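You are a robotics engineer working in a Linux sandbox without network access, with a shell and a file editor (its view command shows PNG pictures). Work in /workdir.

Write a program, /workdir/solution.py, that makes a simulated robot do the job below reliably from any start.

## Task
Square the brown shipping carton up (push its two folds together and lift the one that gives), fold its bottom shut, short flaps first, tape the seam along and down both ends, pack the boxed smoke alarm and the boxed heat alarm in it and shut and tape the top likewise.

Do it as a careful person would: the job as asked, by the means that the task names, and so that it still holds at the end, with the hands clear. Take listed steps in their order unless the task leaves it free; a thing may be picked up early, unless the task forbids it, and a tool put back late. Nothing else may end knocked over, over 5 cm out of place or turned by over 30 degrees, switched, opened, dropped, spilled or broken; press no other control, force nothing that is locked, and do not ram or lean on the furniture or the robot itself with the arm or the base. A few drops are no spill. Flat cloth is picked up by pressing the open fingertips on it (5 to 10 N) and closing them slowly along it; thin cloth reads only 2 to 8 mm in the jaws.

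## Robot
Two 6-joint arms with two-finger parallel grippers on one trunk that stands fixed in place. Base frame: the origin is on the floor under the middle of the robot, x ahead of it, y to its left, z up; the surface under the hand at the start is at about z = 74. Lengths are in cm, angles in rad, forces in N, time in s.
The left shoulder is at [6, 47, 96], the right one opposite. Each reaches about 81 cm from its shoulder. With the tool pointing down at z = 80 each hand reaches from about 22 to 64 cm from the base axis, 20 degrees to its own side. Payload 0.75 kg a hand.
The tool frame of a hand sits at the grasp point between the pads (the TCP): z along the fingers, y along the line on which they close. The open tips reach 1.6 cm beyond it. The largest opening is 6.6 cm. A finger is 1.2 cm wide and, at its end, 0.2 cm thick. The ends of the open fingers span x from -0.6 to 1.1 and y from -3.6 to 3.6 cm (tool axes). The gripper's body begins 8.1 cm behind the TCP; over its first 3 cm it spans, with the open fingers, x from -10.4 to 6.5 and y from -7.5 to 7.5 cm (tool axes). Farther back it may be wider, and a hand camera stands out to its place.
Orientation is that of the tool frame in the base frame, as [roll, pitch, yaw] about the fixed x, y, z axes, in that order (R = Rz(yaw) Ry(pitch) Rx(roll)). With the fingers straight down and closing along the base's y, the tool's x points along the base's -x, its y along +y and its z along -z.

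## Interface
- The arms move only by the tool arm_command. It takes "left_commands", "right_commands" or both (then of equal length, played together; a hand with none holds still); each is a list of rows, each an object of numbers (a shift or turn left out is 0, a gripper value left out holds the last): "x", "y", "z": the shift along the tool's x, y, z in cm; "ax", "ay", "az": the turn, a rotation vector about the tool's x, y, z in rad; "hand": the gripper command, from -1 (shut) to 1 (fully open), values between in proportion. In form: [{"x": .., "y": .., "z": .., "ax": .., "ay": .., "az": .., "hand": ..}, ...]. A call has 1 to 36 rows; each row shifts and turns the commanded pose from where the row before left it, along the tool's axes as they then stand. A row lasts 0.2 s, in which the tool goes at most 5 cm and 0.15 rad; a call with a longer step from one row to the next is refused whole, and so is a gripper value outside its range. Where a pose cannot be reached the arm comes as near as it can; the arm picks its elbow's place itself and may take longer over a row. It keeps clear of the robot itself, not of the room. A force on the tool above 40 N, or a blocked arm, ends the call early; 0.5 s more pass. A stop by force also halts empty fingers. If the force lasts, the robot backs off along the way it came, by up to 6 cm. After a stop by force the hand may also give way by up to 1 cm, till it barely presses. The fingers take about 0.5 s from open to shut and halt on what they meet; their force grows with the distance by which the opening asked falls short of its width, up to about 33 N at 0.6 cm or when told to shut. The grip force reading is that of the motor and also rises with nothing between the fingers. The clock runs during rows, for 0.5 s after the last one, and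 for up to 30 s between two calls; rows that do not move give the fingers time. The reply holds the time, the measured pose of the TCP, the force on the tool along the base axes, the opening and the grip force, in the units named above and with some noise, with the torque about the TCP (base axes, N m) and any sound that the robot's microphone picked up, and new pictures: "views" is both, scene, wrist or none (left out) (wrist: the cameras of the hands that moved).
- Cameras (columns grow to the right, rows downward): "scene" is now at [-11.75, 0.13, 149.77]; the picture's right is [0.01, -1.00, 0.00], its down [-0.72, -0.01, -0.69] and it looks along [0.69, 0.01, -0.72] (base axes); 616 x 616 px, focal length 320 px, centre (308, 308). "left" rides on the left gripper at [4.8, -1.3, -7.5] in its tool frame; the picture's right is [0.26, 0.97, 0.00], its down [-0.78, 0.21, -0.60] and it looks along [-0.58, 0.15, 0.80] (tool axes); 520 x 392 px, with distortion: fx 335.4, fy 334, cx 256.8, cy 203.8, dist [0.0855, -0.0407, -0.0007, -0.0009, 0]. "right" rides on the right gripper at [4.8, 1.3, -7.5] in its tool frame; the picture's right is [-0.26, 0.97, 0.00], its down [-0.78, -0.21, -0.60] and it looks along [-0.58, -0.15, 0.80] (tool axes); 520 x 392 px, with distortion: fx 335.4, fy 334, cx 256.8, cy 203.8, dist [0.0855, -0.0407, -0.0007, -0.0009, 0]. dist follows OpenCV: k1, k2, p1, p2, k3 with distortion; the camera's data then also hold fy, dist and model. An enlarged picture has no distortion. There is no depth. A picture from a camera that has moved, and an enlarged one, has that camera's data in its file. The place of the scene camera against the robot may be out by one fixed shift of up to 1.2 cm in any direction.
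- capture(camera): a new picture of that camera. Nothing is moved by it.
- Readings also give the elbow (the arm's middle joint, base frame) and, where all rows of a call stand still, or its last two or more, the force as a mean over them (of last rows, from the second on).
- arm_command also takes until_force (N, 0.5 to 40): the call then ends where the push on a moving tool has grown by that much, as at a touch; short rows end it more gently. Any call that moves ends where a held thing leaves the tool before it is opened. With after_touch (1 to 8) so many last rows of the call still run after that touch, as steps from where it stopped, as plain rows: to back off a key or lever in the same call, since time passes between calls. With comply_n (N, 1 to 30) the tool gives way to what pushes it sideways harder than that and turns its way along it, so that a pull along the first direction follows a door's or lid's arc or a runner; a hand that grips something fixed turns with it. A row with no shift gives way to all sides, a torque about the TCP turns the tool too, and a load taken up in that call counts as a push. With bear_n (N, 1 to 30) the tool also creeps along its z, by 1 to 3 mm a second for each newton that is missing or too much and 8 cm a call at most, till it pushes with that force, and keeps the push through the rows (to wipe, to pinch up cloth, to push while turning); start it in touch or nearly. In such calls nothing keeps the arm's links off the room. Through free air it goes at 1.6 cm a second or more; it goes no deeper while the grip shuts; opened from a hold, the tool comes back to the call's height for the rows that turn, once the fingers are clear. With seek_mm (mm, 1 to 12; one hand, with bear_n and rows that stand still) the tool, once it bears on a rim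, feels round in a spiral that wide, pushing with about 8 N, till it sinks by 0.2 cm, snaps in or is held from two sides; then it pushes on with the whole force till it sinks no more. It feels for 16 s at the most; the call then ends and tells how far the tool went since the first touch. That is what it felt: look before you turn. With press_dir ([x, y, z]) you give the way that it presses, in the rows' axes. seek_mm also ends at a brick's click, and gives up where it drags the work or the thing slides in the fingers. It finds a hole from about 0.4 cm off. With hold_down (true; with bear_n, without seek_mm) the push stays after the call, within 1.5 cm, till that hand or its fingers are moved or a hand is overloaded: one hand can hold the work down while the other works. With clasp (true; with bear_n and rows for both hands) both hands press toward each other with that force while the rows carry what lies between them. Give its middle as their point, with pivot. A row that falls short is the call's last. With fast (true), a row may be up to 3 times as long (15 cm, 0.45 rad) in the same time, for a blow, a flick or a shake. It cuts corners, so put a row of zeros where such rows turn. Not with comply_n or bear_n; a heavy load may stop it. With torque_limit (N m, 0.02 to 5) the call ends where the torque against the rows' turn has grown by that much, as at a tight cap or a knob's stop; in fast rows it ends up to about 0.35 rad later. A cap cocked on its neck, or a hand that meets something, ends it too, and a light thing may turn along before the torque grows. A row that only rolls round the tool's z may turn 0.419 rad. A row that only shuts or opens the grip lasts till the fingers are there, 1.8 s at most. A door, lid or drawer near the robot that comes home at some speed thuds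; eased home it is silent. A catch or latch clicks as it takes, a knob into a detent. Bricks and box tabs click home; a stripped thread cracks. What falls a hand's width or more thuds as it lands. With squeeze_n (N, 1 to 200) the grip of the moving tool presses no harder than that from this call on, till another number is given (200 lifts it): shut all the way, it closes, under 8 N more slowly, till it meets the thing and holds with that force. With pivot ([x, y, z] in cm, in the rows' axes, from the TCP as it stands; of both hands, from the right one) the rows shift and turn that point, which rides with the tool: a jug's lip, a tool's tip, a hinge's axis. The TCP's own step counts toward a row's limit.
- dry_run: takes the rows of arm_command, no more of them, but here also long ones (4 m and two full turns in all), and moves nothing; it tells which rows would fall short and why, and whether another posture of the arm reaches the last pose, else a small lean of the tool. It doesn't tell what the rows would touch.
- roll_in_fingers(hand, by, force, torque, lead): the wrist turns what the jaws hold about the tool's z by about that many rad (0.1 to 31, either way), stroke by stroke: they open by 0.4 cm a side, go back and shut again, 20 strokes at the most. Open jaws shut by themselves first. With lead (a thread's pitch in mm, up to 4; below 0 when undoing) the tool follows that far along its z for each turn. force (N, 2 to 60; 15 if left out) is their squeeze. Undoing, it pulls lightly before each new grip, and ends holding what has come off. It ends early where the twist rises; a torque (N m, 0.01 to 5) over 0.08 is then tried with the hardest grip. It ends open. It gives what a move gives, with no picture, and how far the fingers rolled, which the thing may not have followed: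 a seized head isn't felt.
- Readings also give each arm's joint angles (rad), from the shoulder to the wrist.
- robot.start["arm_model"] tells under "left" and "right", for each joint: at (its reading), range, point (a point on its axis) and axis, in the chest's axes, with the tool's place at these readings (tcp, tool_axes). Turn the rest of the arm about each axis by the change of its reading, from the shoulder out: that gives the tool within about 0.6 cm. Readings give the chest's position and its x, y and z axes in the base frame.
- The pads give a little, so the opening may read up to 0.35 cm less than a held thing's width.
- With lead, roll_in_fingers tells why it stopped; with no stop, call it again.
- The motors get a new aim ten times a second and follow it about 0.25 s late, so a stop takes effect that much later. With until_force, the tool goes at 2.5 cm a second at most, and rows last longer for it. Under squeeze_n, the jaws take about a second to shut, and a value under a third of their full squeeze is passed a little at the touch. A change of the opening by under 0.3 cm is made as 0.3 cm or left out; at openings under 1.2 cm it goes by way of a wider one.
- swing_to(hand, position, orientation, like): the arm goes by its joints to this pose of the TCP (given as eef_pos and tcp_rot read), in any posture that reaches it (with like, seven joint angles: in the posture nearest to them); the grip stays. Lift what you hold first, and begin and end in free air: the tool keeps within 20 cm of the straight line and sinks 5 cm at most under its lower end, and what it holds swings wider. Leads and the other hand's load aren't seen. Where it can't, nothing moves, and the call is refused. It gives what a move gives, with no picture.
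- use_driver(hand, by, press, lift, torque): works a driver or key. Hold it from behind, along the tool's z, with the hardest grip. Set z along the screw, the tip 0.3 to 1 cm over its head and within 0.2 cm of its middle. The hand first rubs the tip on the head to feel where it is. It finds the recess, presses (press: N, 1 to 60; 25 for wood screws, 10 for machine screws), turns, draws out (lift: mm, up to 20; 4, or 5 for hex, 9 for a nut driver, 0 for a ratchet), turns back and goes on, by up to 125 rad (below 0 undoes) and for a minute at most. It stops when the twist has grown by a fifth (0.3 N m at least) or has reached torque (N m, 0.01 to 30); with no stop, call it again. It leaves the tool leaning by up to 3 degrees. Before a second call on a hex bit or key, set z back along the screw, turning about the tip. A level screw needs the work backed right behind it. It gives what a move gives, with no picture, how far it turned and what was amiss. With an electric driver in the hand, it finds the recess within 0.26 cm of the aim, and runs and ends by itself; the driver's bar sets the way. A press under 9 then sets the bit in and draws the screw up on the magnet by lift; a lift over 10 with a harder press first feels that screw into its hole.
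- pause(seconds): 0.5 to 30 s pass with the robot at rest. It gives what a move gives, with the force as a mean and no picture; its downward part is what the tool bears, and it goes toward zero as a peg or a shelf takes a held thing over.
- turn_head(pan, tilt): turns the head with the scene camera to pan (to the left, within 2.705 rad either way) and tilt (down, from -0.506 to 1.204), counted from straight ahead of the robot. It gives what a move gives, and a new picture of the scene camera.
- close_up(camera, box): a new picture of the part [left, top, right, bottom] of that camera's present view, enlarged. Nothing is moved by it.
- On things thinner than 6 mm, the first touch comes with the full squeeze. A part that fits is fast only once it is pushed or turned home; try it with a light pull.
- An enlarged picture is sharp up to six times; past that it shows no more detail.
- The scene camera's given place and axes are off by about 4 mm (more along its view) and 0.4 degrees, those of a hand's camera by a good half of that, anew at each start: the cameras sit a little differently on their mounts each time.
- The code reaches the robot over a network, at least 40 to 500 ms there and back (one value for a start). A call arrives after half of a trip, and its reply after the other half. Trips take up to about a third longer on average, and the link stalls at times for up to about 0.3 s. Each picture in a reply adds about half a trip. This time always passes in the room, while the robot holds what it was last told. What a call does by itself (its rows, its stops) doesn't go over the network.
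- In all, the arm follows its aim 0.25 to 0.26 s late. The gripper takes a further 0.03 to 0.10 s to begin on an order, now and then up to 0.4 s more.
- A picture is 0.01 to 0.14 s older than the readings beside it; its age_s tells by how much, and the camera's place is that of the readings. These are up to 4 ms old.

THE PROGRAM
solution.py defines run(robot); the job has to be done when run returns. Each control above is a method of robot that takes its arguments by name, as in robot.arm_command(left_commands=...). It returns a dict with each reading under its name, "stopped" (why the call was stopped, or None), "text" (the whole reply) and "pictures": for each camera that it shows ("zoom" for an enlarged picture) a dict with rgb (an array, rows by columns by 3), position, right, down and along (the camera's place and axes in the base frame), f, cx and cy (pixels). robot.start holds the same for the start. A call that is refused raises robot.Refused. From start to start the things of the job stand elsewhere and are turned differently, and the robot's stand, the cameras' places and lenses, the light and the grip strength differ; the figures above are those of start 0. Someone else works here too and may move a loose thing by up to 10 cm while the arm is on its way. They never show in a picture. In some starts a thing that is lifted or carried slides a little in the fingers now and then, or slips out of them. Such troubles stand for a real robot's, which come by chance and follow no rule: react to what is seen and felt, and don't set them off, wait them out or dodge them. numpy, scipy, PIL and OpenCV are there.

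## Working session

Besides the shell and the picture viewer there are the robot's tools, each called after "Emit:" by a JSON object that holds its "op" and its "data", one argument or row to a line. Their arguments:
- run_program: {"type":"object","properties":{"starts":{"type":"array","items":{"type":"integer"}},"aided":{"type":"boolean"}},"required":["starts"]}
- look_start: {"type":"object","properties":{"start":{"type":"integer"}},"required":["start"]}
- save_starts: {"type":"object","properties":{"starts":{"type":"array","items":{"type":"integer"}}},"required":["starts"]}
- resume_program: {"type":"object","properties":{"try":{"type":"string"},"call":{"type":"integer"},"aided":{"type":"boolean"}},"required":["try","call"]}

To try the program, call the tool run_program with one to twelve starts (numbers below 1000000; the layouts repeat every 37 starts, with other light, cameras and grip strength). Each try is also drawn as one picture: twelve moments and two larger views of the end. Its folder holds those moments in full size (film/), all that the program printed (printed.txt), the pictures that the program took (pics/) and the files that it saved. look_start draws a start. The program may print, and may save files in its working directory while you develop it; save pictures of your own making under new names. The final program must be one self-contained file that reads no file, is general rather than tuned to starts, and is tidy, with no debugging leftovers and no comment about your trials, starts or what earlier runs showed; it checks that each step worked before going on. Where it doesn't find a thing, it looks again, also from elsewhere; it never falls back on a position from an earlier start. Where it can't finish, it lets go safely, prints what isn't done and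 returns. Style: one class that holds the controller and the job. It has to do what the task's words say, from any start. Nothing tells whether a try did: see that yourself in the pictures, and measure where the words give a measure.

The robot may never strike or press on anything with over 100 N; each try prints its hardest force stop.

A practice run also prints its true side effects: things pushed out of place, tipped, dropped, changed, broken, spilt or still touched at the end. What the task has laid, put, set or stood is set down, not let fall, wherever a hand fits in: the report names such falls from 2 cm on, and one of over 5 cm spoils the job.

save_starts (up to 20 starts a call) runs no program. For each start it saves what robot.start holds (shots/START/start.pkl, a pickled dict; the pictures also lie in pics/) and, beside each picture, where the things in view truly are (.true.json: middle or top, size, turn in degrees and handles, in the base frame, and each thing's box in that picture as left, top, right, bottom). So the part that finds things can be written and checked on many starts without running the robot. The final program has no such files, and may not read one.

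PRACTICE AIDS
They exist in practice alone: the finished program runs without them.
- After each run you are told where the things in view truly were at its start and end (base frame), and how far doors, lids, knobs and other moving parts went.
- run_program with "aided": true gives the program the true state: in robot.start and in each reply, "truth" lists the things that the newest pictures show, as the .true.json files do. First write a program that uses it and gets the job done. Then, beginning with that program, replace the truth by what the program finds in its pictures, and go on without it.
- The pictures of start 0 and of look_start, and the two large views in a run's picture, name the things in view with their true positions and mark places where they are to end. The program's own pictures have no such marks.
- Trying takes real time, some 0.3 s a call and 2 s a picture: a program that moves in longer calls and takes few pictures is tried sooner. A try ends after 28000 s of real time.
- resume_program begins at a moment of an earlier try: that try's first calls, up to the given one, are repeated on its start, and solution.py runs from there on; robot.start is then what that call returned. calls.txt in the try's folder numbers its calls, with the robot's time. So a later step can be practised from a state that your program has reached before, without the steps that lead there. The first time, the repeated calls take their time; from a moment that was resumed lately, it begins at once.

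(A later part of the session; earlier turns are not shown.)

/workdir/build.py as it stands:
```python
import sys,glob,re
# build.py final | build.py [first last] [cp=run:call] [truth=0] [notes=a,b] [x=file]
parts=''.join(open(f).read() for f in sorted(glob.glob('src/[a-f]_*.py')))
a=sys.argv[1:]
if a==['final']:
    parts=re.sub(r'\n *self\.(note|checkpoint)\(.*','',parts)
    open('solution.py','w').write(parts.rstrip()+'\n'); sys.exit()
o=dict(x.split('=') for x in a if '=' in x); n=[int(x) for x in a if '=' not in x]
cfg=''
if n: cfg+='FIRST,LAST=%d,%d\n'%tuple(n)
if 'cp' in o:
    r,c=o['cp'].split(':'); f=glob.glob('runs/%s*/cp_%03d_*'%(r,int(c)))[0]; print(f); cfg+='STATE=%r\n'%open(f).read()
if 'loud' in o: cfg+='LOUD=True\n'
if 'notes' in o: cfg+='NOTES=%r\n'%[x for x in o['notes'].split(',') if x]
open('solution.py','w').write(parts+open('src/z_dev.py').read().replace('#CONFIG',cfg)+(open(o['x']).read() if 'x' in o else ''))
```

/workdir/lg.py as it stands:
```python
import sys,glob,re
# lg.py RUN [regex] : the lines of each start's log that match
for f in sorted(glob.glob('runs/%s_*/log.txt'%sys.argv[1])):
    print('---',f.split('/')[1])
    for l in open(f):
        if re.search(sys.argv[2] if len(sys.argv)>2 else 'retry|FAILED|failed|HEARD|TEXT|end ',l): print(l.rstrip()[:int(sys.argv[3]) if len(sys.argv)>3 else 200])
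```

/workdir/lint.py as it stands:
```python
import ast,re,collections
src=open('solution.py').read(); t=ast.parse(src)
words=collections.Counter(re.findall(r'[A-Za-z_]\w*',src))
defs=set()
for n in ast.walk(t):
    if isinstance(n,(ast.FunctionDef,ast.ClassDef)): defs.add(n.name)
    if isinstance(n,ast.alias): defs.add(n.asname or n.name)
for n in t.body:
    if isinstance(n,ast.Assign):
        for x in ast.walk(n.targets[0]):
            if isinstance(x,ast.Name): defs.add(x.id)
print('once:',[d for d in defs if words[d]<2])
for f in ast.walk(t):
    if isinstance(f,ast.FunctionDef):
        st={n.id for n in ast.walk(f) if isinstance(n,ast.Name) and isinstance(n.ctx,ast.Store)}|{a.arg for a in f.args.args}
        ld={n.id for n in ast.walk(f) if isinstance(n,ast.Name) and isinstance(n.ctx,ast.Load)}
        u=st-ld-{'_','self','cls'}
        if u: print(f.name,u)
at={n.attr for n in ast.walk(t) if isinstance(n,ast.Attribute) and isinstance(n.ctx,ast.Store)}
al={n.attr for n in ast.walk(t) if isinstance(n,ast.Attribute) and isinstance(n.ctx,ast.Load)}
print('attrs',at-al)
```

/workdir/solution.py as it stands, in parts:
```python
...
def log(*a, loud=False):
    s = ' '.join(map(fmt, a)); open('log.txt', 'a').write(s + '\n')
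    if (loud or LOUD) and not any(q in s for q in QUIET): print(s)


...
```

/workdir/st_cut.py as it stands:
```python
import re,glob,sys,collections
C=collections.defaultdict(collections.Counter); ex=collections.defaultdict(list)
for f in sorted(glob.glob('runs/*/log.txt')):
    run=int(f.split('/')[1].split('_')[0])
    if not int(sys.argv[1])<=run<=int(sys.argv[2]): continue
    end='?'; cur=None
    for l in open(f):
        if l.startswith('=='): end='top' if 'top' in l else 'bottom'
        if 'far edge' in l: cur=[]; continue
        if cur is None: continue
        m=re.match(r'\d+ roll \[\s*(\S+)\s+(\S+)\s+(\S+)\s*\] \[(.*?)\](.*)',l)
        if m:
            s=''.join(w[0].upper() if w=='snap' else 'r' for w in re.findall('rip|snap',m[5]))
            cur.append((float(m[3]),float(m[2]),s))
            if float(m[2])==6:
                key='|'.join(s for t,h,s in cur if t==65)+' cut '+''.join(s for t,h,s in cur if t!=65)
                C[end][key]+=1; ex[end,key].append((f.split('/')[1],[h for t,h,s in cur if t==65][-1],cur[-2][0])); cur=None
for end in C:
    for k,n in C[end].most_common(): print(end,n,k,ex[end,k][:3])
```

```bash
cd /workdir && ls && wc -l src/* && python3 lg.py 194 '^  R ' | head -30
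```

```text
__pycache__
build.py
cart.py
chk174.py
col.py
col2.py
dopt.py
e1.py
e10.py
e11.py
e12.py
e13.py
e14.py
e15.py
e16.py
e17.py
e18.py
e19.py
e2.py
e20.py
e21.py
e22.py
e23.py
e24.py
e25.py
e26.py
e27.py
e28.py
e29.py
e3.py
e30.py
e31.py
e32.py
e33.py
e34.py
e35.py
e36.py
e37.py
e38.py
e39.py
e4.py
e5.py
e6.py
e7.py
e8.py
e9.py
e9b.py
ed.py
ends.py
fake.py
final_129.py
final_155.py
final_164.py
final_174.py
final_188.py
fitk.py
fw.py
fw2.py
fw3.py
fwst.py
geo.py
grid.py
gv.py
gv2.py
gv3.py
hb.py
hg.py
hg2.py
hold
hs.py
hv.py
k1.py
k10.py
k11.py
k12.py
k13.py
k14.py
k2.py
k3.py
k4.py
k5.py
k6.py
k7.py
k8.py
k9.py
lat.py
lg.py
lib.py
lint.py
m.png
m0.png
m2.png
m6.png
m_a.png
m_b.png
m_c.png
maps.py
mk.sh
mont.py
mv.py
o0.txt
o1.txt
p1.py
p2.py
pics
q1.py
q2.py
q3.py
q4.py
q5.py
q6.py
q7.py
rl.py
rl2.py
runs
shots
side.py
sl.py
solution.py
src
src_164
src_172
src_174
src_180
src_182
src_188
st.py
st1.py
st2.py
st_cut.py
st_gun.py
start0
t1.py
t2.py
t3.py
t4.py
t5.py
tab.py
tail.py
tips.pkl
tr.py
v10.py
v11.py
v12.py
v13.py
v14.py
v15.py
v16.py
v17.py
v18.py
v19.py
v2.py
v20.py
v21.py
v22.py
v23.py
v24.py
v25.py
v26.py
v27.py
v28.py
v3.py
v4.py
v5.py
v6.py
v7.py
v8.py
v9.py
vc.py
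vc2.py
vs.py
vt.py
wf.py
x.py
x1.py
x10.py
x11.py
x12.py
x13.py
x14.py
x15.py
x16.py
x17.py
x18.py
x19.py
x2.py
x20.py
x21.py
x22.py
x23.py
x24.py
x3.py
x4.py
x5.py
x6.py
x7.py
x8.py
x9.py
x_clasp.py
x_topple.py
xpic.py
   229 src/a_head.py
    43 src/b_things.py
   218 src/b_vision.py
   327 src/c_motion.py
   156 src/d_see.py
   880 src/e_job.py
   150 src/z_dev.py
  2003 total
--- 194_start209
  R -13.40 -4.70 -5.00 0.12 -13.60 0.72 1.11 2.07 1.96 -8.06 0.18 0.30
  R -13.08 -1.50 -5.00 -0.86 -13.68 3.79 0.98 0.69 4.23 -12.85 0.25 0.30
  R -12.35 0.00 -5.00 -1.04 -13.82 5.21 0.92 1.65 4.99 -13.27 0.28 0.30
  R -9.15 1.57 -5.00 -0.04 -8.69 7.47 0.47 -0.86 1.69 2.77 0.21 0.30
  R -1.95 1.55 -5.00 -0.41 -0.56 7.48 0.24 -2.10 1.85 3.44 0.21 0.30
  R 10.05 1.46 35.00 -0.45 8.99 7.51 0.76 5.61 3.84 -3.82 0.21 0.30
  R 11.90 1.39 50.00 -0.25 10.68 7.48 0.92 5.68 3.60 -3.86 0.21 0.30
  R 12.70 1.39 56.00 -0.16 11.52 7.59 1.05 5.65 3.75 -4.61 0.21 0.30
  R 13.20 1.39 56.00 0.10 14.95 4.19 0.75 -1.00 2.25 0.26 0.21 0.30
  R 13.70 1.39 56.00 0.20 15.09 4.08 0.87 -0.53 1.93 -0.57 0.21 0.30
  R 13.50 -1.51 65.00 -0.32 13.45 3.22 0.57 -3.51 2.93 3.99 0.21 0.30
  R 12.64 -4.41 65.00 -0.76 13.49 -0.17 0.41 -0.81 5.68 11.24 0.21 0.30
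  R -13.40 -4.70 -5.00 0.06 -13.52 0.95 1.02 2.03 1.51 -7.79 0.22 -0.20
  R -13.30 -1.50 -5.00 -0.20 -13.58 4.07 0.77 3.26 2.11 -7.44 0.22 -0.20
  R -13.10 0.00 -5.00 -0.20 -13.56 5.46 0.90 2.50 2.24 -8.50 0.29 -0.20
  R -9.90 1.57 -5.00 -0.25 -8.95 7.51 0.17 -1.75 0.92 1.01 0.22 -0.20
  R -2.70 1.55 -5.00 0.01 -1.98 7.42 0.33 -0.45 0.95 1.47 0.22 -0.20
  R 9.30 1.56 35.00 0.60 8.90 7.40 1.15 5.00 1.64 -2.34 0.29 -0.20
  R 11.15 1.57 50.00 0.57 10.42 7.52 1.26 5.96 1.97 -3.87 0.29 -0.20
  R 11.95 1.57 56.00 0.52 11.33 7.55 1.24 5.81 2.18 -4.00 0.29 -0.20
  R 12.45 1.57 56.00 0.40 14.74 4.38 1.21 -2.12 1.75 0.73 0.29 -0.20
  R 12.95 1.57 56.00 0.50 14.85 4.25 1.03 -1.51 1.60 -0.86 0.29 -0.20
  R 13.01 -1.28 65.00 -0.00 13.56 3.32 0.53 -4.56 2.17 2.85 0.29 -0.20
  R 12.70 -4.18 65.00 0.11 13.53 0.62 0.76 -3.83 2.46 3.87 0.25 -0.20
--- 194_start218
  R -13.40 -4.70 -5.00 0.20 -13.37 1.54 1.29 2.57 1.40 -2.64 0.23 1.46
  R -13.44 -1.50 -5.00 -0.06 -13.44 4.39 1.22 2.01 1.89 -3.43 0.26 1.46
  R -13.40 0.00 -5.00 -0.13 -13.43 6.08 1.25 0.97 1.86 -5.23 0.26 1.46
  R -10.20 1.57 -5.00 -0.46 -10.03 7.49 0.16 -0.13 0.79 3.89 0.19 1.46Traceback (most recent call last):
  File "/workdir/lg.py", line 6, in <module>
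    if re.search(sys.argv[2] if len(sys.argv)>2 else 'retry|FAILED|failed|HEARD|TEXT|end ',l): print(l.rstrip()[:int(sys.argv[3]) if len(sys.argv)>3 else 200])
                                                                                               ~~~~~^^^^^^^^^^^^^^^^^^^^^^^^^^^^^^^^^^^^^^^^^^^^^^^^^^^^^^^^^^^
BrokenPipeError: [Errno 32] Broken pipe
```

```bash
cd /workdir && python3 st_cut.py 194 194 | tail -30
```

```text
bottom 12 r|r cut S [('194_start209', -4.4, 48.0), ('194_start218', -3.9, 48.0), ('194_start222', -3.6, 48.0)]
top 11 r|r cut S [('194_start209', -4.2, 48.0), ('194_start222', -3.4, 48.0), ('194_start228', -4.1, 44.0)]
top 1 r||| cut S [('194_start218', -6.1, 24.0)]
```

```bash
cd /workdir && cat > rr.py <<'EOF'
import glob,re,numpy as np
rows={}
for d in sorted(glob.glob('runs/194_start*')):
    L=[list(map(float,l.split()[1:])) for l in open(d+'/log.txt') if l.startswith('  R ')]
    n=len(L)
    print(d,n, ' '.join('%.1f'%r[3] for r in L))
    for i,r in enumerate(L):
        rows.setdefault((i//12,i%12),[]).append(r[3])
for k in sorted(rows):
    v=np.array(rows[k]); print(k,len(v),'%.2f +- %.2f  min %.2f max %.2f'%(v.mean(),v.std(),v.min(),v.max()))
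EOF
python3 rr.py; cat src/e_job.py | sed -n 1,420p
```

```text
runs/194_start209 24 0.1 -0.9 -1.0 -0.0 -0.4 -0.5 -0.2 -0.2 0.1 0.2 -0.3 -0.8 0.1 -0.2 -0.2 -0.2 0.0 0.6 0.6 0.5 0.4 0.5 -0.0 0.1
runs/194_start218 25 0.2 -0.1 -0.1 -0.5 -0.4 -0.1 -0.7 -0.7 -0.7 -0.8 -0.8 -1.2 -1.5 -0.9 -1.3 -1.4 -1.3 -0.9 -0.7 -0.9 -1.0 -1.3 -1.6 -1.5 -1.4
runs/194_start222 26 0.4 0.1 -0.1 0.1 0.1 -0.1 -0.4 -0.5 -0.4 -0.5 -0.1 -0.2 -0.1 -0.5 -1.2 -1.1 -0.7 -0.5 -0.4 -0.3 -0.6 -0.6 -0.2 -0.2 -0.4 -0.1
runs/194_start228 24 0.8 0.8 0.6 -0.0 0.1 0.4 0.2 -0.2 -0.0 -0.5 -0.5 1.0 0.8 0.8 -0.0 -0.1 -0.1 -0.0 0.0 0.0 -0.1 -0.4 -0.9 -0.8
runs/194_start229 21 0.8 0.9 1.1 0.0 0.2 0.9 0.9 0.8 0.6 0.2 0.4 0.0 -0.2 0.0 -0.2 -0.2 0.7 1.0 0.8 0.8 0.6
runs/194_start230 21 1.0 0.8 0.5 0.3 0.3 0.8 0.8 0.5 0.4 0.4 0.4 0.3 0.3 0.1 0.0 0.6 0.6 0.8 0.3 0.6 0.4
runs/194_start231 21 0.5 0.3 0.1 -0.7 -0.9 -0.9 -1.0 -1.1 -1.1 -1.3 -1.3 0.5 0.3 0.7 0.3 0.1 0.3 0.2 -0.1 -0.1 -0.2
runs/194_start232 24 1.0 0.5 0.5 0.1 0.3 0.7 0.7 0.9 0.6 0.6 0.2 0.2 0.6 0.2 0.2 0.2 0.5 0.7 0.6 0.8 0.4 0.6 0.6 0.6
runs/194_start233 25 0.8 0.6 0.4 -0.1 0.1 0.6 0.5 0.8 0.7 0.6 0.4 0.1 1.1 0.1 0.1 0.2 0.0 0.3 0.5 0.6 0.7 0.7 0.7 0.7 0.5
runs/194_start234 24 0.7 0.3 -0.1 -0.2 0.3 0.5 0.4 0.3 0.4 0.2 0.5 0.4 0.6 -0.1 -0.2 -0.1 0.0 0.3 0.2 0.2 0.1 0.2 0.4 0.4
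runs/194_start235 19 1.2 0.7 1.0 0.2 0.2 1.0 1.3 0.1 -0.2 -0.1 0.6 0.4 0.9 -0.4 -0.1 0.9 0.4 0.5 0.4
runs/194_start236 21 0.9 0.8 1.1 -0.1 0.2 0.6 0.6 0.1 0.0 0.0 -0.2 0.8 0.7 0.7 -0.0 0.2 0.8 0.8 0.5 0.0 -0.1
(0, 0) 12 0.70 +- 0.32  min 0.12 max 1.20
(0, 1) 12 0.42 +- 0.49  min -0.86 max 0.92
(0, 2) 12 0.34 +- 0.60  min -1.04 max 1.12
(0, 3) 12 -0.07 +- 0.26  min -0.69 max 0.26
(0, 4) 12 0.00 +- 0.36  min -0.89 max 0.31
(0, 5) 12 0.32 +- 0.57  min -0.94 max 1.01
(0, 6) 12 0.26 +- 0.66  min -1.01 max 1.26
(0, 7) 12 0.07 +- 0.61  min -1.08 max 0.92
(0, 8) 12 0.03 +- 0.53  min -1.10 max 0.66
(0, 9) 12 -0.08 +- 0.55  min -1.28 max 0.62
(0, 10) 12 -0.05 +- 0.57  min -1.32 max 0.64
(0, 11) 12 0.14 +- 0.58  min -1.16 max 0.98
(1, 0) 12 0.31 +- 0.65  min -1.47 max 1.12
(1, 1) 12 0.04 +- 0.50  min -0.88 max 0.77
(1, 2) 12 -0.21 +- 0.48  min -1.30 max 0.29
(1, 3) 12 -0.08 +- 0.61  min -1.40 max 0.94
(1, 4) 12 0.11 +- 0.59  min -1.30 max 0.85
(1, 5) 12 0.31 +- 0.54  min -0.94 max 1.04
(1, 6) 12 0.22 +- 0.44  min -0.73 max 0.84
(1, 7) 11 0.20 +- 0.50  min -0.86 max 0.81
(1, 8) 11 0.06 +- 0.49  min -1.00 max 0.65
(1, 9) 7 -0.06 +- 0.69  min -1.28 max 0.65
(1, 10) 7 -0.15 +- 0.75  min -1.55 max 0.65
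(1, 11) 7 -0.11 +- 0.75  min -1.53 max 0.67
(2, 0) 3 -0.42 +- 0.79  min -1.41 max 0.53
(2, 1) 1 -0.15 +- 0.00  min -0.15 max -0.15

    # ------------------------------------------------------------------------ the boxes

    @staticmethod
    def on_box(place, grasp, height=0.0, jaw=0.0, weight=BOX_WEIGHT):
        """The aim for a grasp, which is given in the box's frame, with the box that high over the place."""
        return Aim(place.at(*grasp.pos) + height * UP, place.rot @ grasp.rot, jaw, np.r_[weight * UP, 0, 0, 0])

    def before_box(self, place, grasp, height):
        """The open hand drawn back from a grasp along its fingers, until it is that much higher."""
        aim = self.on_box(place, grasp, 0, OPEN, 0)
        return aim.shifted(height * aim.rot[:, 2] / aim.rot[2, 2])

    def other_boxes(self, name):
        return [self.seen[other][1] for other in self.unpacked if other != name]

    def plan_parking(self, box, others, slot):
        """The hand, the grasp and the place in the slot with which a box is moved most easily."""
        plans = []
        for hand, yaw, lean, tilt in product(SIDE, (0, 180), range(-50, 51, 10), (0, -8, 8)):
            grasp = Aim(vec(0, 0, BOX[2] - 1.8), rz(yaw) @ rx(tilt) @ ry(lean) @ DOWN)
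            aim = self.on_box(box, grasp)
            taking = joint_margin(hand, [self.before_box(box, grasp, 9), aim, drawn_in(hand, aim.shifted(12 * UP))])
            if taking < 0:
                continue
            points = outline_at(aim)
            room = min([clearance(points, other, BOX) for other in others] + [points[:, 2].min() - TABLE])
            beyond = points[points[:, 2] < TABLE + 28, 0].max() - max(box.origin[0] + 4, 54)
            for place in (Place(slot, 90), Place(slot, -90)):
                margin = min(taking, joint_margin(hand, [self.on_box(place, grasp, h) for h in (0, 7)]))
                cost = (abs(lean) + 4 * abs(tilt) + 4 * max(beyond, 0) + 40 * max(1.5 - room, 0)
                        + 100 * max(0.4 - margin, 0) + 500 * (margin < 0.1))
                if margin > 0.02:
                    plans.append((cost, hand, grasp, place))
        if not plans:
            raise Trouble("a box is out of reach")
        return min(plans, key=lambda plan: plan[0])[1:]

    def take_box(self, name, box, hand, grasp):
        """Takes a box, aiming by the hand's own camera at the last; gives the place that it had."""
        self.astray.add(name)
        self.travel(**{hand: self.before_box(box, grasp, 9)})
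        place = box
        for _ in range(2):
            self.move(**{hand: self.before_box(place, grasp, 6)})
            self.settle(hand)
            place, share = self.look_from(hand).fit(self.seen[name][0], place)
            self.note("q wrist", box.local(place.origin), place.yaw - box.yaw, share)
            if share < 0.4 or place.distance(box) > 4.5 or abs(place.yaw - box.yaw) > 15:
                raise Trouble(f"the {name} has been moved")
            if place.distance(box) < 2:
                break
        self.move(1.0, **{hand: self.before_box(place, grasp, 4.5)})
        self.settle(hand)
        self.move(1.0, **{hand: self.before_box(place, grasp, 0)})
        self.check_arrival(hand)
        self.grip(hand, BOX[1] - 0.2, lambda: self.carry_box(hand, grasp, place, 14))
        return place

    def carry_box(self, hand, grasp, place, height):
        self.travel(**{hand: drawn_in(hand, self.on_box(place, grasp, height))})
        self.set_down(hand, grasp, place)

    def set_down(self, hand, grasp, place):
        self.move(1.0, **{hand: self.on_box(place, grasp, 1.0)})
        self.settle(hand)
        self.move(0.5, **{hand: self.on_box(place, grasp, -0.3, weight=0)})
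        self.release(hand)
        self.move(2.0, **{hand: self.on_box(place, grasp, 7, OPEN, 0)})

    @staticmethod
    def at_side(hand, box, posture, spot, gap=0.0, push=0.0):
        """The back of a shut finger on a side of a fallen box; the spot is y and z in the box's frame."""
        end = SIDE[hand] * np.sign(sin(box.yaw))
        rot = rz(wrap(box.yaw - 90, 180)) @ leaning(hand, 36, *posture)
        return Aim.touching(box.at(end * (BOX[0] / 2 + gap), *spot), rot, TIP, 0,
                            push * (0.1 * UP - end * box.rot[:, 0]))

    def plan_tipping(self, box, others):
        """How much room the hands have to raise the box's end that is toward y, and their best postures."""
        def room(hand, posture):
            aims = [self.at_side(hand, box, posture, spot, gap) for spot in (*TIPPING, (0, 24)) for gap in (0, 5)]
            points = np.vstack([outline_at(aim, 0) for aim in aims])
            gaps = [clearance(points, other, BOX) for other in others] + [clearance(points, *DECK_BLOCK) - 0.5]
            return min(joint_margin(hand, aims), min(gaps) / 4)

        postures = {hand: max(product((-115, 115), range(-20, 21, 10)), key=partial(room, hand)) for hand in SIDE}
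        return min(room(hand, posture) for hand, posture in postures.items()), postures

    def tip_up(self, name, box):
        """Lifts a fallen box by one end, at best its top, so that it swings upright; slides it if it lies awkwardly."""
        for quarter in (0, 90, -90, 180):
            frame = Place(box.origin, box.yaw + quarter)
            room, postures = self.plan_tipping(frame, self.other_boxes(name))
            self.note("q tipping", quarter, room, postures, loud=True)
            if room > 0.12 and abs(sin(frame.yaw)) > 0.6:
                self.bands[name] = 0 if quarter else BAND
                return self.clasp(name, lambda *args: {hand: self.at_side(hand, frame, postures[hand], *args)
                                                       for hand in SIDE}, TIPPING, 12)
        _, y, z = box.origin
        spot = vec(4, np.copysign(12, y), z) if z > DECK - 1 else vec(38, min(y, 10), z)
        self.drag_fallen(name, box, Place(spot, 90 * round(box.yaw / 90)), "left" if y > 0 else "right", (0, 0, BOX[1]))

    def park(self, name):
        """Stands a box that has been found in the slot on the deck that is farther from the other box."""
        box, others = self.seen[name][1], self.other_boxes(name)
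        slot = max(SLOTS, key=lambda slot: sum(np.linalg.norm(slot - other.origin) for other in others))
        hand, grasp, place = self.plan_parking(box, others, slot)
        box = self.take_box(name, box, hand, grasp)
        self.move(2.0, **{hand: drawn_in(hand, self.on_box(box, grasp, DECK + 3 - box.origin[2]))})
        self.carry_box(hand, grasp, place, 3)
        self.go_home(hand)
        self.astray.remove(name)

    def park_boxes(self):
        """Sees to it that the boxes that are not yet packed stand in the slots, out of the way of the carton."""
        def is_parked(box):
            return abs(sin(box.yaw)) > 0.95 and min(np.linalg.norm(box.origin - slot) for slot in SLOTS) < 3

        def turn_of(name):
            x, _, z = boxes[name].origin
            return z < DECK - 1, name in fallen, x

        for _ in range(9):
            fallen = {name: box for name in self.unpacked if (box := self.find_fallen(name))}
            boxes = {name: fallen.get(name) or self.find_box(name) for name in self.unpacked}
            waiting = [name for name, box in boxes.items() if name in fallen or not is_parked(box)]
            if not waiting:
                return
            name = min(waiting, key=turn_of)
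            if name in fallen:
                self.tip_up(name, boxes[name])
            else:
                self.park(name)
        raise Trouble("the boxes could not be set aside")

    def is_packed(self, name):
        """Whether the colour of a box's top shows inside the open carton."""
        self.centre("top")
        tops = self.carton.level(TABLE + 2 * BOARD + BOX[2])
        view = self.look(tops.origin, 18)
        spots = tops.origin + cuboid(range(-8, 9), range(-11, 12), [0]) @ tops.rot.T
        self.note("packed", name, np.sum(view.sample(view.evidence[BOXES[name]], spots) > 0.5))
        return np.sum(view.sample(view.evidence[BOXES[name]], spots) > 0.5) > 8

    def measure_box(self, name, grasp):
        """How a box sits in the right hand, which took it with that grasp."""
        view = self.look(self.aim["right"].pos - 3 * UP, 13)
        held, share = view.fit_grasp(self.seen[name][0], self.measured("right"), grasp)
        self.note("box held", held.pos - grasp.pos, np.degrees(rotvec(held.rot @ grasp.rot.T)), share)
        if share < 0.2 or held.steps_to(grasp, 1.8, 0.15) > 1:
            raise Trouble(f"the {name} has slid in the fingers")
        return held

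    def pack_box(self, name, along, grasp):
        """Stands a box in the carton, that far along the seam from its middle."""
        if self.is_packed(name):
            return
        self.park_boxes()
        box = self.seen[name][1]
        box = Place(box.origin, wrap(box.yaw - 90, 180) + 90)
        entry, place = (Place(self.carton.at(0, y, 0), self.carton.yaw + 90).level(TABLE + 2 * BOARD)
                        for y in (min(0.7 * along, 0), along))
        box = self.take_box(name, box, "right", grasp)
        self.move(2.0, right=self.on_box(box, grasp, 14))
        self.travel(right=drawn_in("right", self.on_box(entry, grasp, 22.7)))
        grasp = self.measure_box(name, grasp)
        self.confirm("carton")
        self.move(1.5, right=[self.on_box(entry, grasp, 14), self.on_box(place, grasp, 12)])
        self.settle("right")
        self.note("over", self.tool_point("right", np.zeros(3)))
        self.set_down("right", grasp, place)
        self.move(right=self.on_box(entry, grasp, 18, OPEN, 0))
        self.go_home("right")
        if not self.is_packed(name):
            raise Trouble(f"the {name} is not in the carton")

    def pack(self):
        self.persist(self.spread_long_flaps)
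        self.persist(self.park_boxes)
        for along, offset, lean in ((5.7, 0, 20), (-5.7, 1.7, 0)):
            name = max(self.unpacked, key=lambda name: self.seen[name][1].origin[0])
            grasp = Aim(vec(offset, 0, BOX[2] - 1.5), rz(-90) @ leaning("right", lean))
            self.persist(self.pack_box, name, along, grasp, tries=8)
            self.unpacked.remove(name)
            self.astray.discard(name)

    # ------------------------------------------------------------------------ squaring up

    def drag_flat(self, flat, angle, goal):
        """Slides the flat carton with both hands, which turns it too, or else with the one that reaches it."""
        def reaches(hand, spot, rot):
            return self.hovering(hand, flat, spot, rot, 14) > 0.1

        contacts = {hand: ((-2, 11 * side - 1, 1.3), leaning(hand, 30)) for hand, side in SIDE.items()}
        if not all(reaches(hand, *contacts[hand]) for hand in SIDE):
            contacts = {hand: ((-2, -1, 1.3), rot) for hand, (spot, rot) in contacts.items()
                        if reaches(hand, spot, rot)}
        if not contacts:
            raise Trouble("the flat carton is out of reach")
        self.drag("carton", flat, goal, contacts, 2.5 + WIDTH * sin(angle))

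    def lay_out(self):
        """Brings the carton, unless it is well open, to where both hands get at its folds."""
        goal = Place(vec(38, max(-12, self.gun_home.origin[1] + 37.5), TABLE), 0)
        for _ in range(7):
            tube, angle = self.find_tube()
            if angle > 35 or tube.distance(goal) < 2 + angle / 4 and abs(tube.yaw) < 5 + angle / 4:
                return tube, angle
            self.drag_flat(tube, angle, goal)
        raise Trouble("the flat carton could not be laid out")

    @staticmethod
    def at_fold(hand, fold, across, height, force=(0, 0, 0), lean=27):
        """Shut fingertips that far from the left fold and over the table."""
        return Aim.touching(fold.at(0, -across, height), fold.rot @ leaning(hand, lean), UPPER_CORNER, 0,
                            fold.rot @ vec(*force))

    def flank(self, tube):
        """Stands the fingertips on the table beside both folds; gives the place of the left ones."""
        def both(height):
            return {"left": self.at_fold("left", fold, -0.8, height),
                    "right": self.at_fold("right", fold, FLAT + 2, height)}

        fold = Place(tube.at(0, FLAT / 2, 0), tube.yaw)
        self.travel(**both(16))
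        self.move(2.0, **both(1.3))
        self.settle(*SIDE)
        self.confirm("carton")
        self.touch_down(*SIDE)
        return Place(fold.at(0, fold.local(self.tool_point("left", UPPER_CORNER))[1], 0), fold.yaw)

    def break_open(self, fold, rise):
        """Pushes the folds together and lifts the right one; the tip meets it `rise` over the table."""
        def both(press, right):
            return {"left": self.at_fold("left", fold, 0, stop, press), "right": self.at_fold("right", fold, *right)}

        def tip(hand):
            return fold.local(self.tool_point(hand, UPPER_CORNER))[2]

        def swung(angle, radius, push=0):
            return both((0, -push / 2, -5), (LENGTH + radius * cos(angle), level + BOARD + radius * sin(angle),
                                             (0, push, 0), min(45, 20 + 0.7 * angle)))

        stop, level = tip("left"), tip("right") - 1.2 * sin(27)
        height = level + rise
        for _ in range(4):
            self.move(0.6, right=[self.at_fold("right", fold, FLAT + gap, height) for gap in (3.2, 1.4)])
            error = tip("right") - level - rise
            self.note("q approach", error)
            if abs(error) < 0.08:
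                break
            height -= 0.8 * error
        self.move(0.6, right=self.at_fold("right", fold, FLAT, height, (0, 2, 0)))
        self.move(**both((0, -10, -6), (FLAT - 0.5, height, (0, 18, 0))))
        self.note("q pushed", stop, level, tip("left"), tip("right"))
        self.move(0.4, right=self.at_fold("right", fold, FLAT - 0.6, level + 3.2, (0, 18, 0)))
        self.move_both([swung(20, 17, 8), swung(35, 16.5), swung(50, 16.3), swung(60, 16.3)], 1.0)
        self.note("swung", fold.local(self.tool_point("right", UPPER_CORNER)))
        if self.find_tube()[1] < 2 * AJAR:
            raise Trouble("the carton did not open")
        self.move(1.5, right=[self.at_fold("right", fold, LENGTH + r * cos(a), r * sin(a), lean=45)
                              for a, r in ((48, 17.5), (35, 17.5), (22, 17.8), (14, 19), (18, 22))])

    @staticmethod
    def astride(fold, angle, jaw=2.6, push=0.0, press=0.0):
        """The right jaws astride the corner that was the right fold, with the walls at that angle."""
        lean = min(45, 90 - angle / 2)
        outward = vec(sin(angle), -cos(angle))
        closing = vec(-cos(lean), sin(lean))
        corner = vec(LENGTH, BOARD) + WIDTH * vec(cos(angle), sin(angle))
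        face = corner + BOARD * outward
        if lean < 90 - angle:
            normal, offset = closing, closing @ face + jaw / 2
        else:
            normal, offset = outward, outward @ (face + closing * jaw / 2)
        across, height = np.linalg.solve([vec(0, 1), normal], [corner[1] + BOARD - closing[1] * jaw / 2, offset])
        return Aim.touching(fold.at(0, -across, height), fold.rot @ rx(lean) @ DOWN, TIP, jaw,
                            fold.rot @ vec(0, push, -press))

    def bend_square(self, fold, angle):
        """Swings the walls well past upright, so that they spring back to it.

        Up to upright the left hand keeps the carton from sliding, then the right one by pressing on it.
        """
        def swung(angles):
            return [self.astride(fold, a, push=np.interp(a, [angle, angle + 15, 50, 90], [0, 7, 7, 4])) for a in angles]

        beside = self.astride(fold, angle).shifted(fold.rot @ vec(0, -1.3, 0))
        self.travel(right=beside.shifted(-9 * beside.rot[:, 2]))
        self.move(1.0, right=[beside, self.astride(fold, angle)])
        self.note("bend in", self.miss("right"))
        self.move(1.5, right=swung(np.linspace(angle, 60, 8)[1:]))
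        self.note("bend 60", self.miss("right"), fold.local(self.tool_point("left", UPPER_CORNER)))
        self.move(left=self.at_fold("left", fold, 0, 0.9, (0, 0, -5), 49))
        self.move(1.0, right=swung(range(65, 86, 5)))
        self.note("bend 85", self.miss("right"), fold.local(self.tool_point("left", UPPER_CORNER)))
        fold = Place(fold.at(0, fold.local(self.tool_point("left", UPPER_CORNER))[1], 0), fold.yaw)
        widening = [self.astride(fold, 92, jaw, push=4) for jaw in (3.4, 4.2, 5)]
        self.move(0.7, right=[self.astride(fold, 90, push=4)] + widening)
        self.note("bend open", self.miss("right"), fold.local(self.tool_point("left", UPPER_CORNER)))
        self.move(right=self.astride(fold, 92, 5, push=4, press=14))
        self.note("bend pressed", self.miss("right"), fold.local(self.tool_point("left", UPPER_CORNER)))
        if self.miss("right")[2] > 1.3:
            raise Trouble("a fingertip is caught in the fold")
        self.move(left=[self.at_fold("left", fold, *point, lean=49) for point in ((-0.3, 1), (-4, 3), (-9, 25))])
        self.go_home("left")
        self.note("bend alone", self.miss("right"))
        self.move(1.5, right=[self.astride(fold, a, 5, press=np.interp(a, [95, 120], [14, 4]))
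                              for a in range(97, 138, 5)])
        self.note("bent", self.miss("right"))
        self.reply = self.robot.pause(seconds=3)
        self.move(1.5, right=[self.astride(fold, a, 5, press=2) for a in range(132, 86, -5)])
        self.lift(8, "right")
        self.go_home("right")

    def square_up(self):
        tube, angle = self.lay_out()
        if angle < 75:
            fold = self.flank(tube)
            if angle < 2 * AJAR:
                self.break_open(fold, next(self.rises))
                angle = AJAR
            self.lift(12, "right")
            tube, _ = self.find_tube((tube, angle))
            self.bend_square(Place(tube.at(0, FLAT / 2, 0), tube.yaw), angle)
            tube, angle = self.find_tube((tube, 88))
        if abs(angle - 90) > 15:
            raise Trouble("the carton did not stay square")

    # ------------------------------------------------------------------------ turning the carton

    def tumble(self, start, first, end):
        """Clasps the end walls at `start` and stands the carton at the work place with that end up.

        On the way the hands, and with them the carton, pitch about the seam's line from the angle `first`.
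        """
        def clasping(stage, gap=0.0, push=0.0):
            place, pitch = stage
            return {hand: Aim.touching(place.at(0, side * (END + gap), 0),
                                       place.rot @ ry(pitch) @ leaning(hand, 75, 180), UPPER_CORNER, jaw,
                                       place.rot @ vec(0, -side * push, 0.04 * push))
                    for hand, side in SIDE.items()}

        height, last, jaw = CLASPS[end]
        aloft = WORK.level(TABLE + 19.5 if first != last else height + 3)
        way = [(start, first), (start.raised(3), first)]
        way += [(aloft, pitch) for pitch in np.linspace(first, last, 1 + abs(last - first) // 5)]
        self.clasp("carton", clasping, way + [(WORK.level(height + rise), last) for rise in (1, -0.3)], 12)
        self.carton = WORK

    def stand_up(self):
        """Stands the lying tube on end, its bottom flaps up."""
        tube, angle = self.find_tube()
        self.tumble(Place(tube.at(0, WIDTH / 2 * (1 - cos(angle)), FLANK), tube.yaw), -90, "bottom")

    def turn_over(self):
        self.slide(WORK, "bottom")
        self.tumble(self.carton.raised(-8.7), 90, "top")

    def centre(self, end):
        """Sees to it that the open carton stands at the work place."""
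        height, pitch, _ = CLASPS[end]
        for _ in range(3):
            self.find_carton(end, is_open=True)
            if self.carton.distance(WORK) < 3 and abs(self.carton.yaw) < 9:
                return
            self.tumble(self.carton.level(height), pitch, end)
        raise Trouble("the carton could not be put in place")

    @staticmethod
    def at_corners(place, gap=0.0, push=0.0):
        """Each hand's open fingertips either side of one of two opposite corners."""
        twist, aims = 24, {}
        for hand, side in SIDE.items():
            middle = side * vec(FLANK + gap - OPEN / 2 * cos(twist), END + gap - OPEN / 2 * sin(twist), 0)
            aims[hand] = Aim.touching(place.at(*middle) - 2.2 * UP, place.rot @ rz(-twist) @ leaning(hand, 26),
                                      UPPER_CORNER, OPEN, -push * place.rot @ unit(middle * vec(0.5, 1, 0)))
        return aims

    def slide(self, goal, end):
        """Slides and turns the carton on the table."""
        goal = goal.level(HINGES[end])
        for leeway in (1, 1, 1.3, 1.6, 2, 2):
            self.find_carton(end)
            start = self.carton
            if start.distance(goal) < 1.5 * leeway and abs(start.yaw - goal.yaw) < 4.5 * leeway:
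                return
            self.travel(**self.at_corners(start.raised(4), 2))
            self.move(2.0, **self.at_corners(start, 1.5))
            self.confirm("carton")
            shares = np.linspace(0, 1, 2 + int(abs(goal.yaw - start.yaw) / 5))
            self.move(1.0, **self.at_corners(start))
            self.move_both([self.at_corners(start.toward(goal, share), 0, 3) for share in shares], 1.2)
            self.note("slide moved", *[goal.local(self.tool_point(hand, UPPER_CORNER)) for hand in SIDE])
            self.move_both([self.at_corners(goal), self.at_corners(goal, 1.5)], 1.0)
            self.carton = goal
            self.move(**self.at_corners(self.carton.raised(4), 2))
            self.go_home(*SIDE)
        raise Trouble("the carton could not be turned on the table")

    # ------------------------------------------------------------------------ folding

    @staticmethod
    def on_flap(hinge, angle, radius, off=0.0):
        """Distance from the carton's middle and height of a point on a flap's outer face."""
        off += BOARD / 2
        return hinge - radius * sin(angle) + off * cos(angle), radius * cos(angle) + off * sin(angle)

    def fold_short_flaps(self, limit):
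        """Creases both and leaves the open right jaws on them, a finger on each; gives their way out."""
        carton, lane, hinge = self.carton, 4.5, LENGTH / 2 + BOARD / 2

        def right(angle, radius, tip, lean, push=0.0, off=0.0):
            along, height = self.on_flap(hinge, angle, radius, off)
            return Aim.touching(carton.at(lane, -along, height), carton.rot @ rx(lean) @ DOWN, tip, OPEN,
                                carton.rot @ vec(0, push * cos(angle), -push * sin(angle)))

        def by_tip(angle, push=0.0, off=0.0):
            return right(angle, 6.5, vec(0, -3.4, 1.6), np.interp(angle, [0, 100], [42, 20]), push, off + 0.1)
```

```bash
cd /workdir && python3 build.py final && python3 lint.py; cp solution.py final_195.py && rm -rf src_195 && cp -r src src_195; wc -l solution.py; awk 'length>120' solution.py | wc -l; grep -n -i -E 'note\(|truth|open\(|start [0-9]|trial|debug|run [0-9]' solution.py; python3 -c "import solution"
```

```text
once: []
tube_shape {'eye'}
carton_shape {'eye'}
attrs set()
1810 solution.py
0
1192:    def break_open(self, fold, rise):
1271:                self.break_open(fold, next(self.rises))
```

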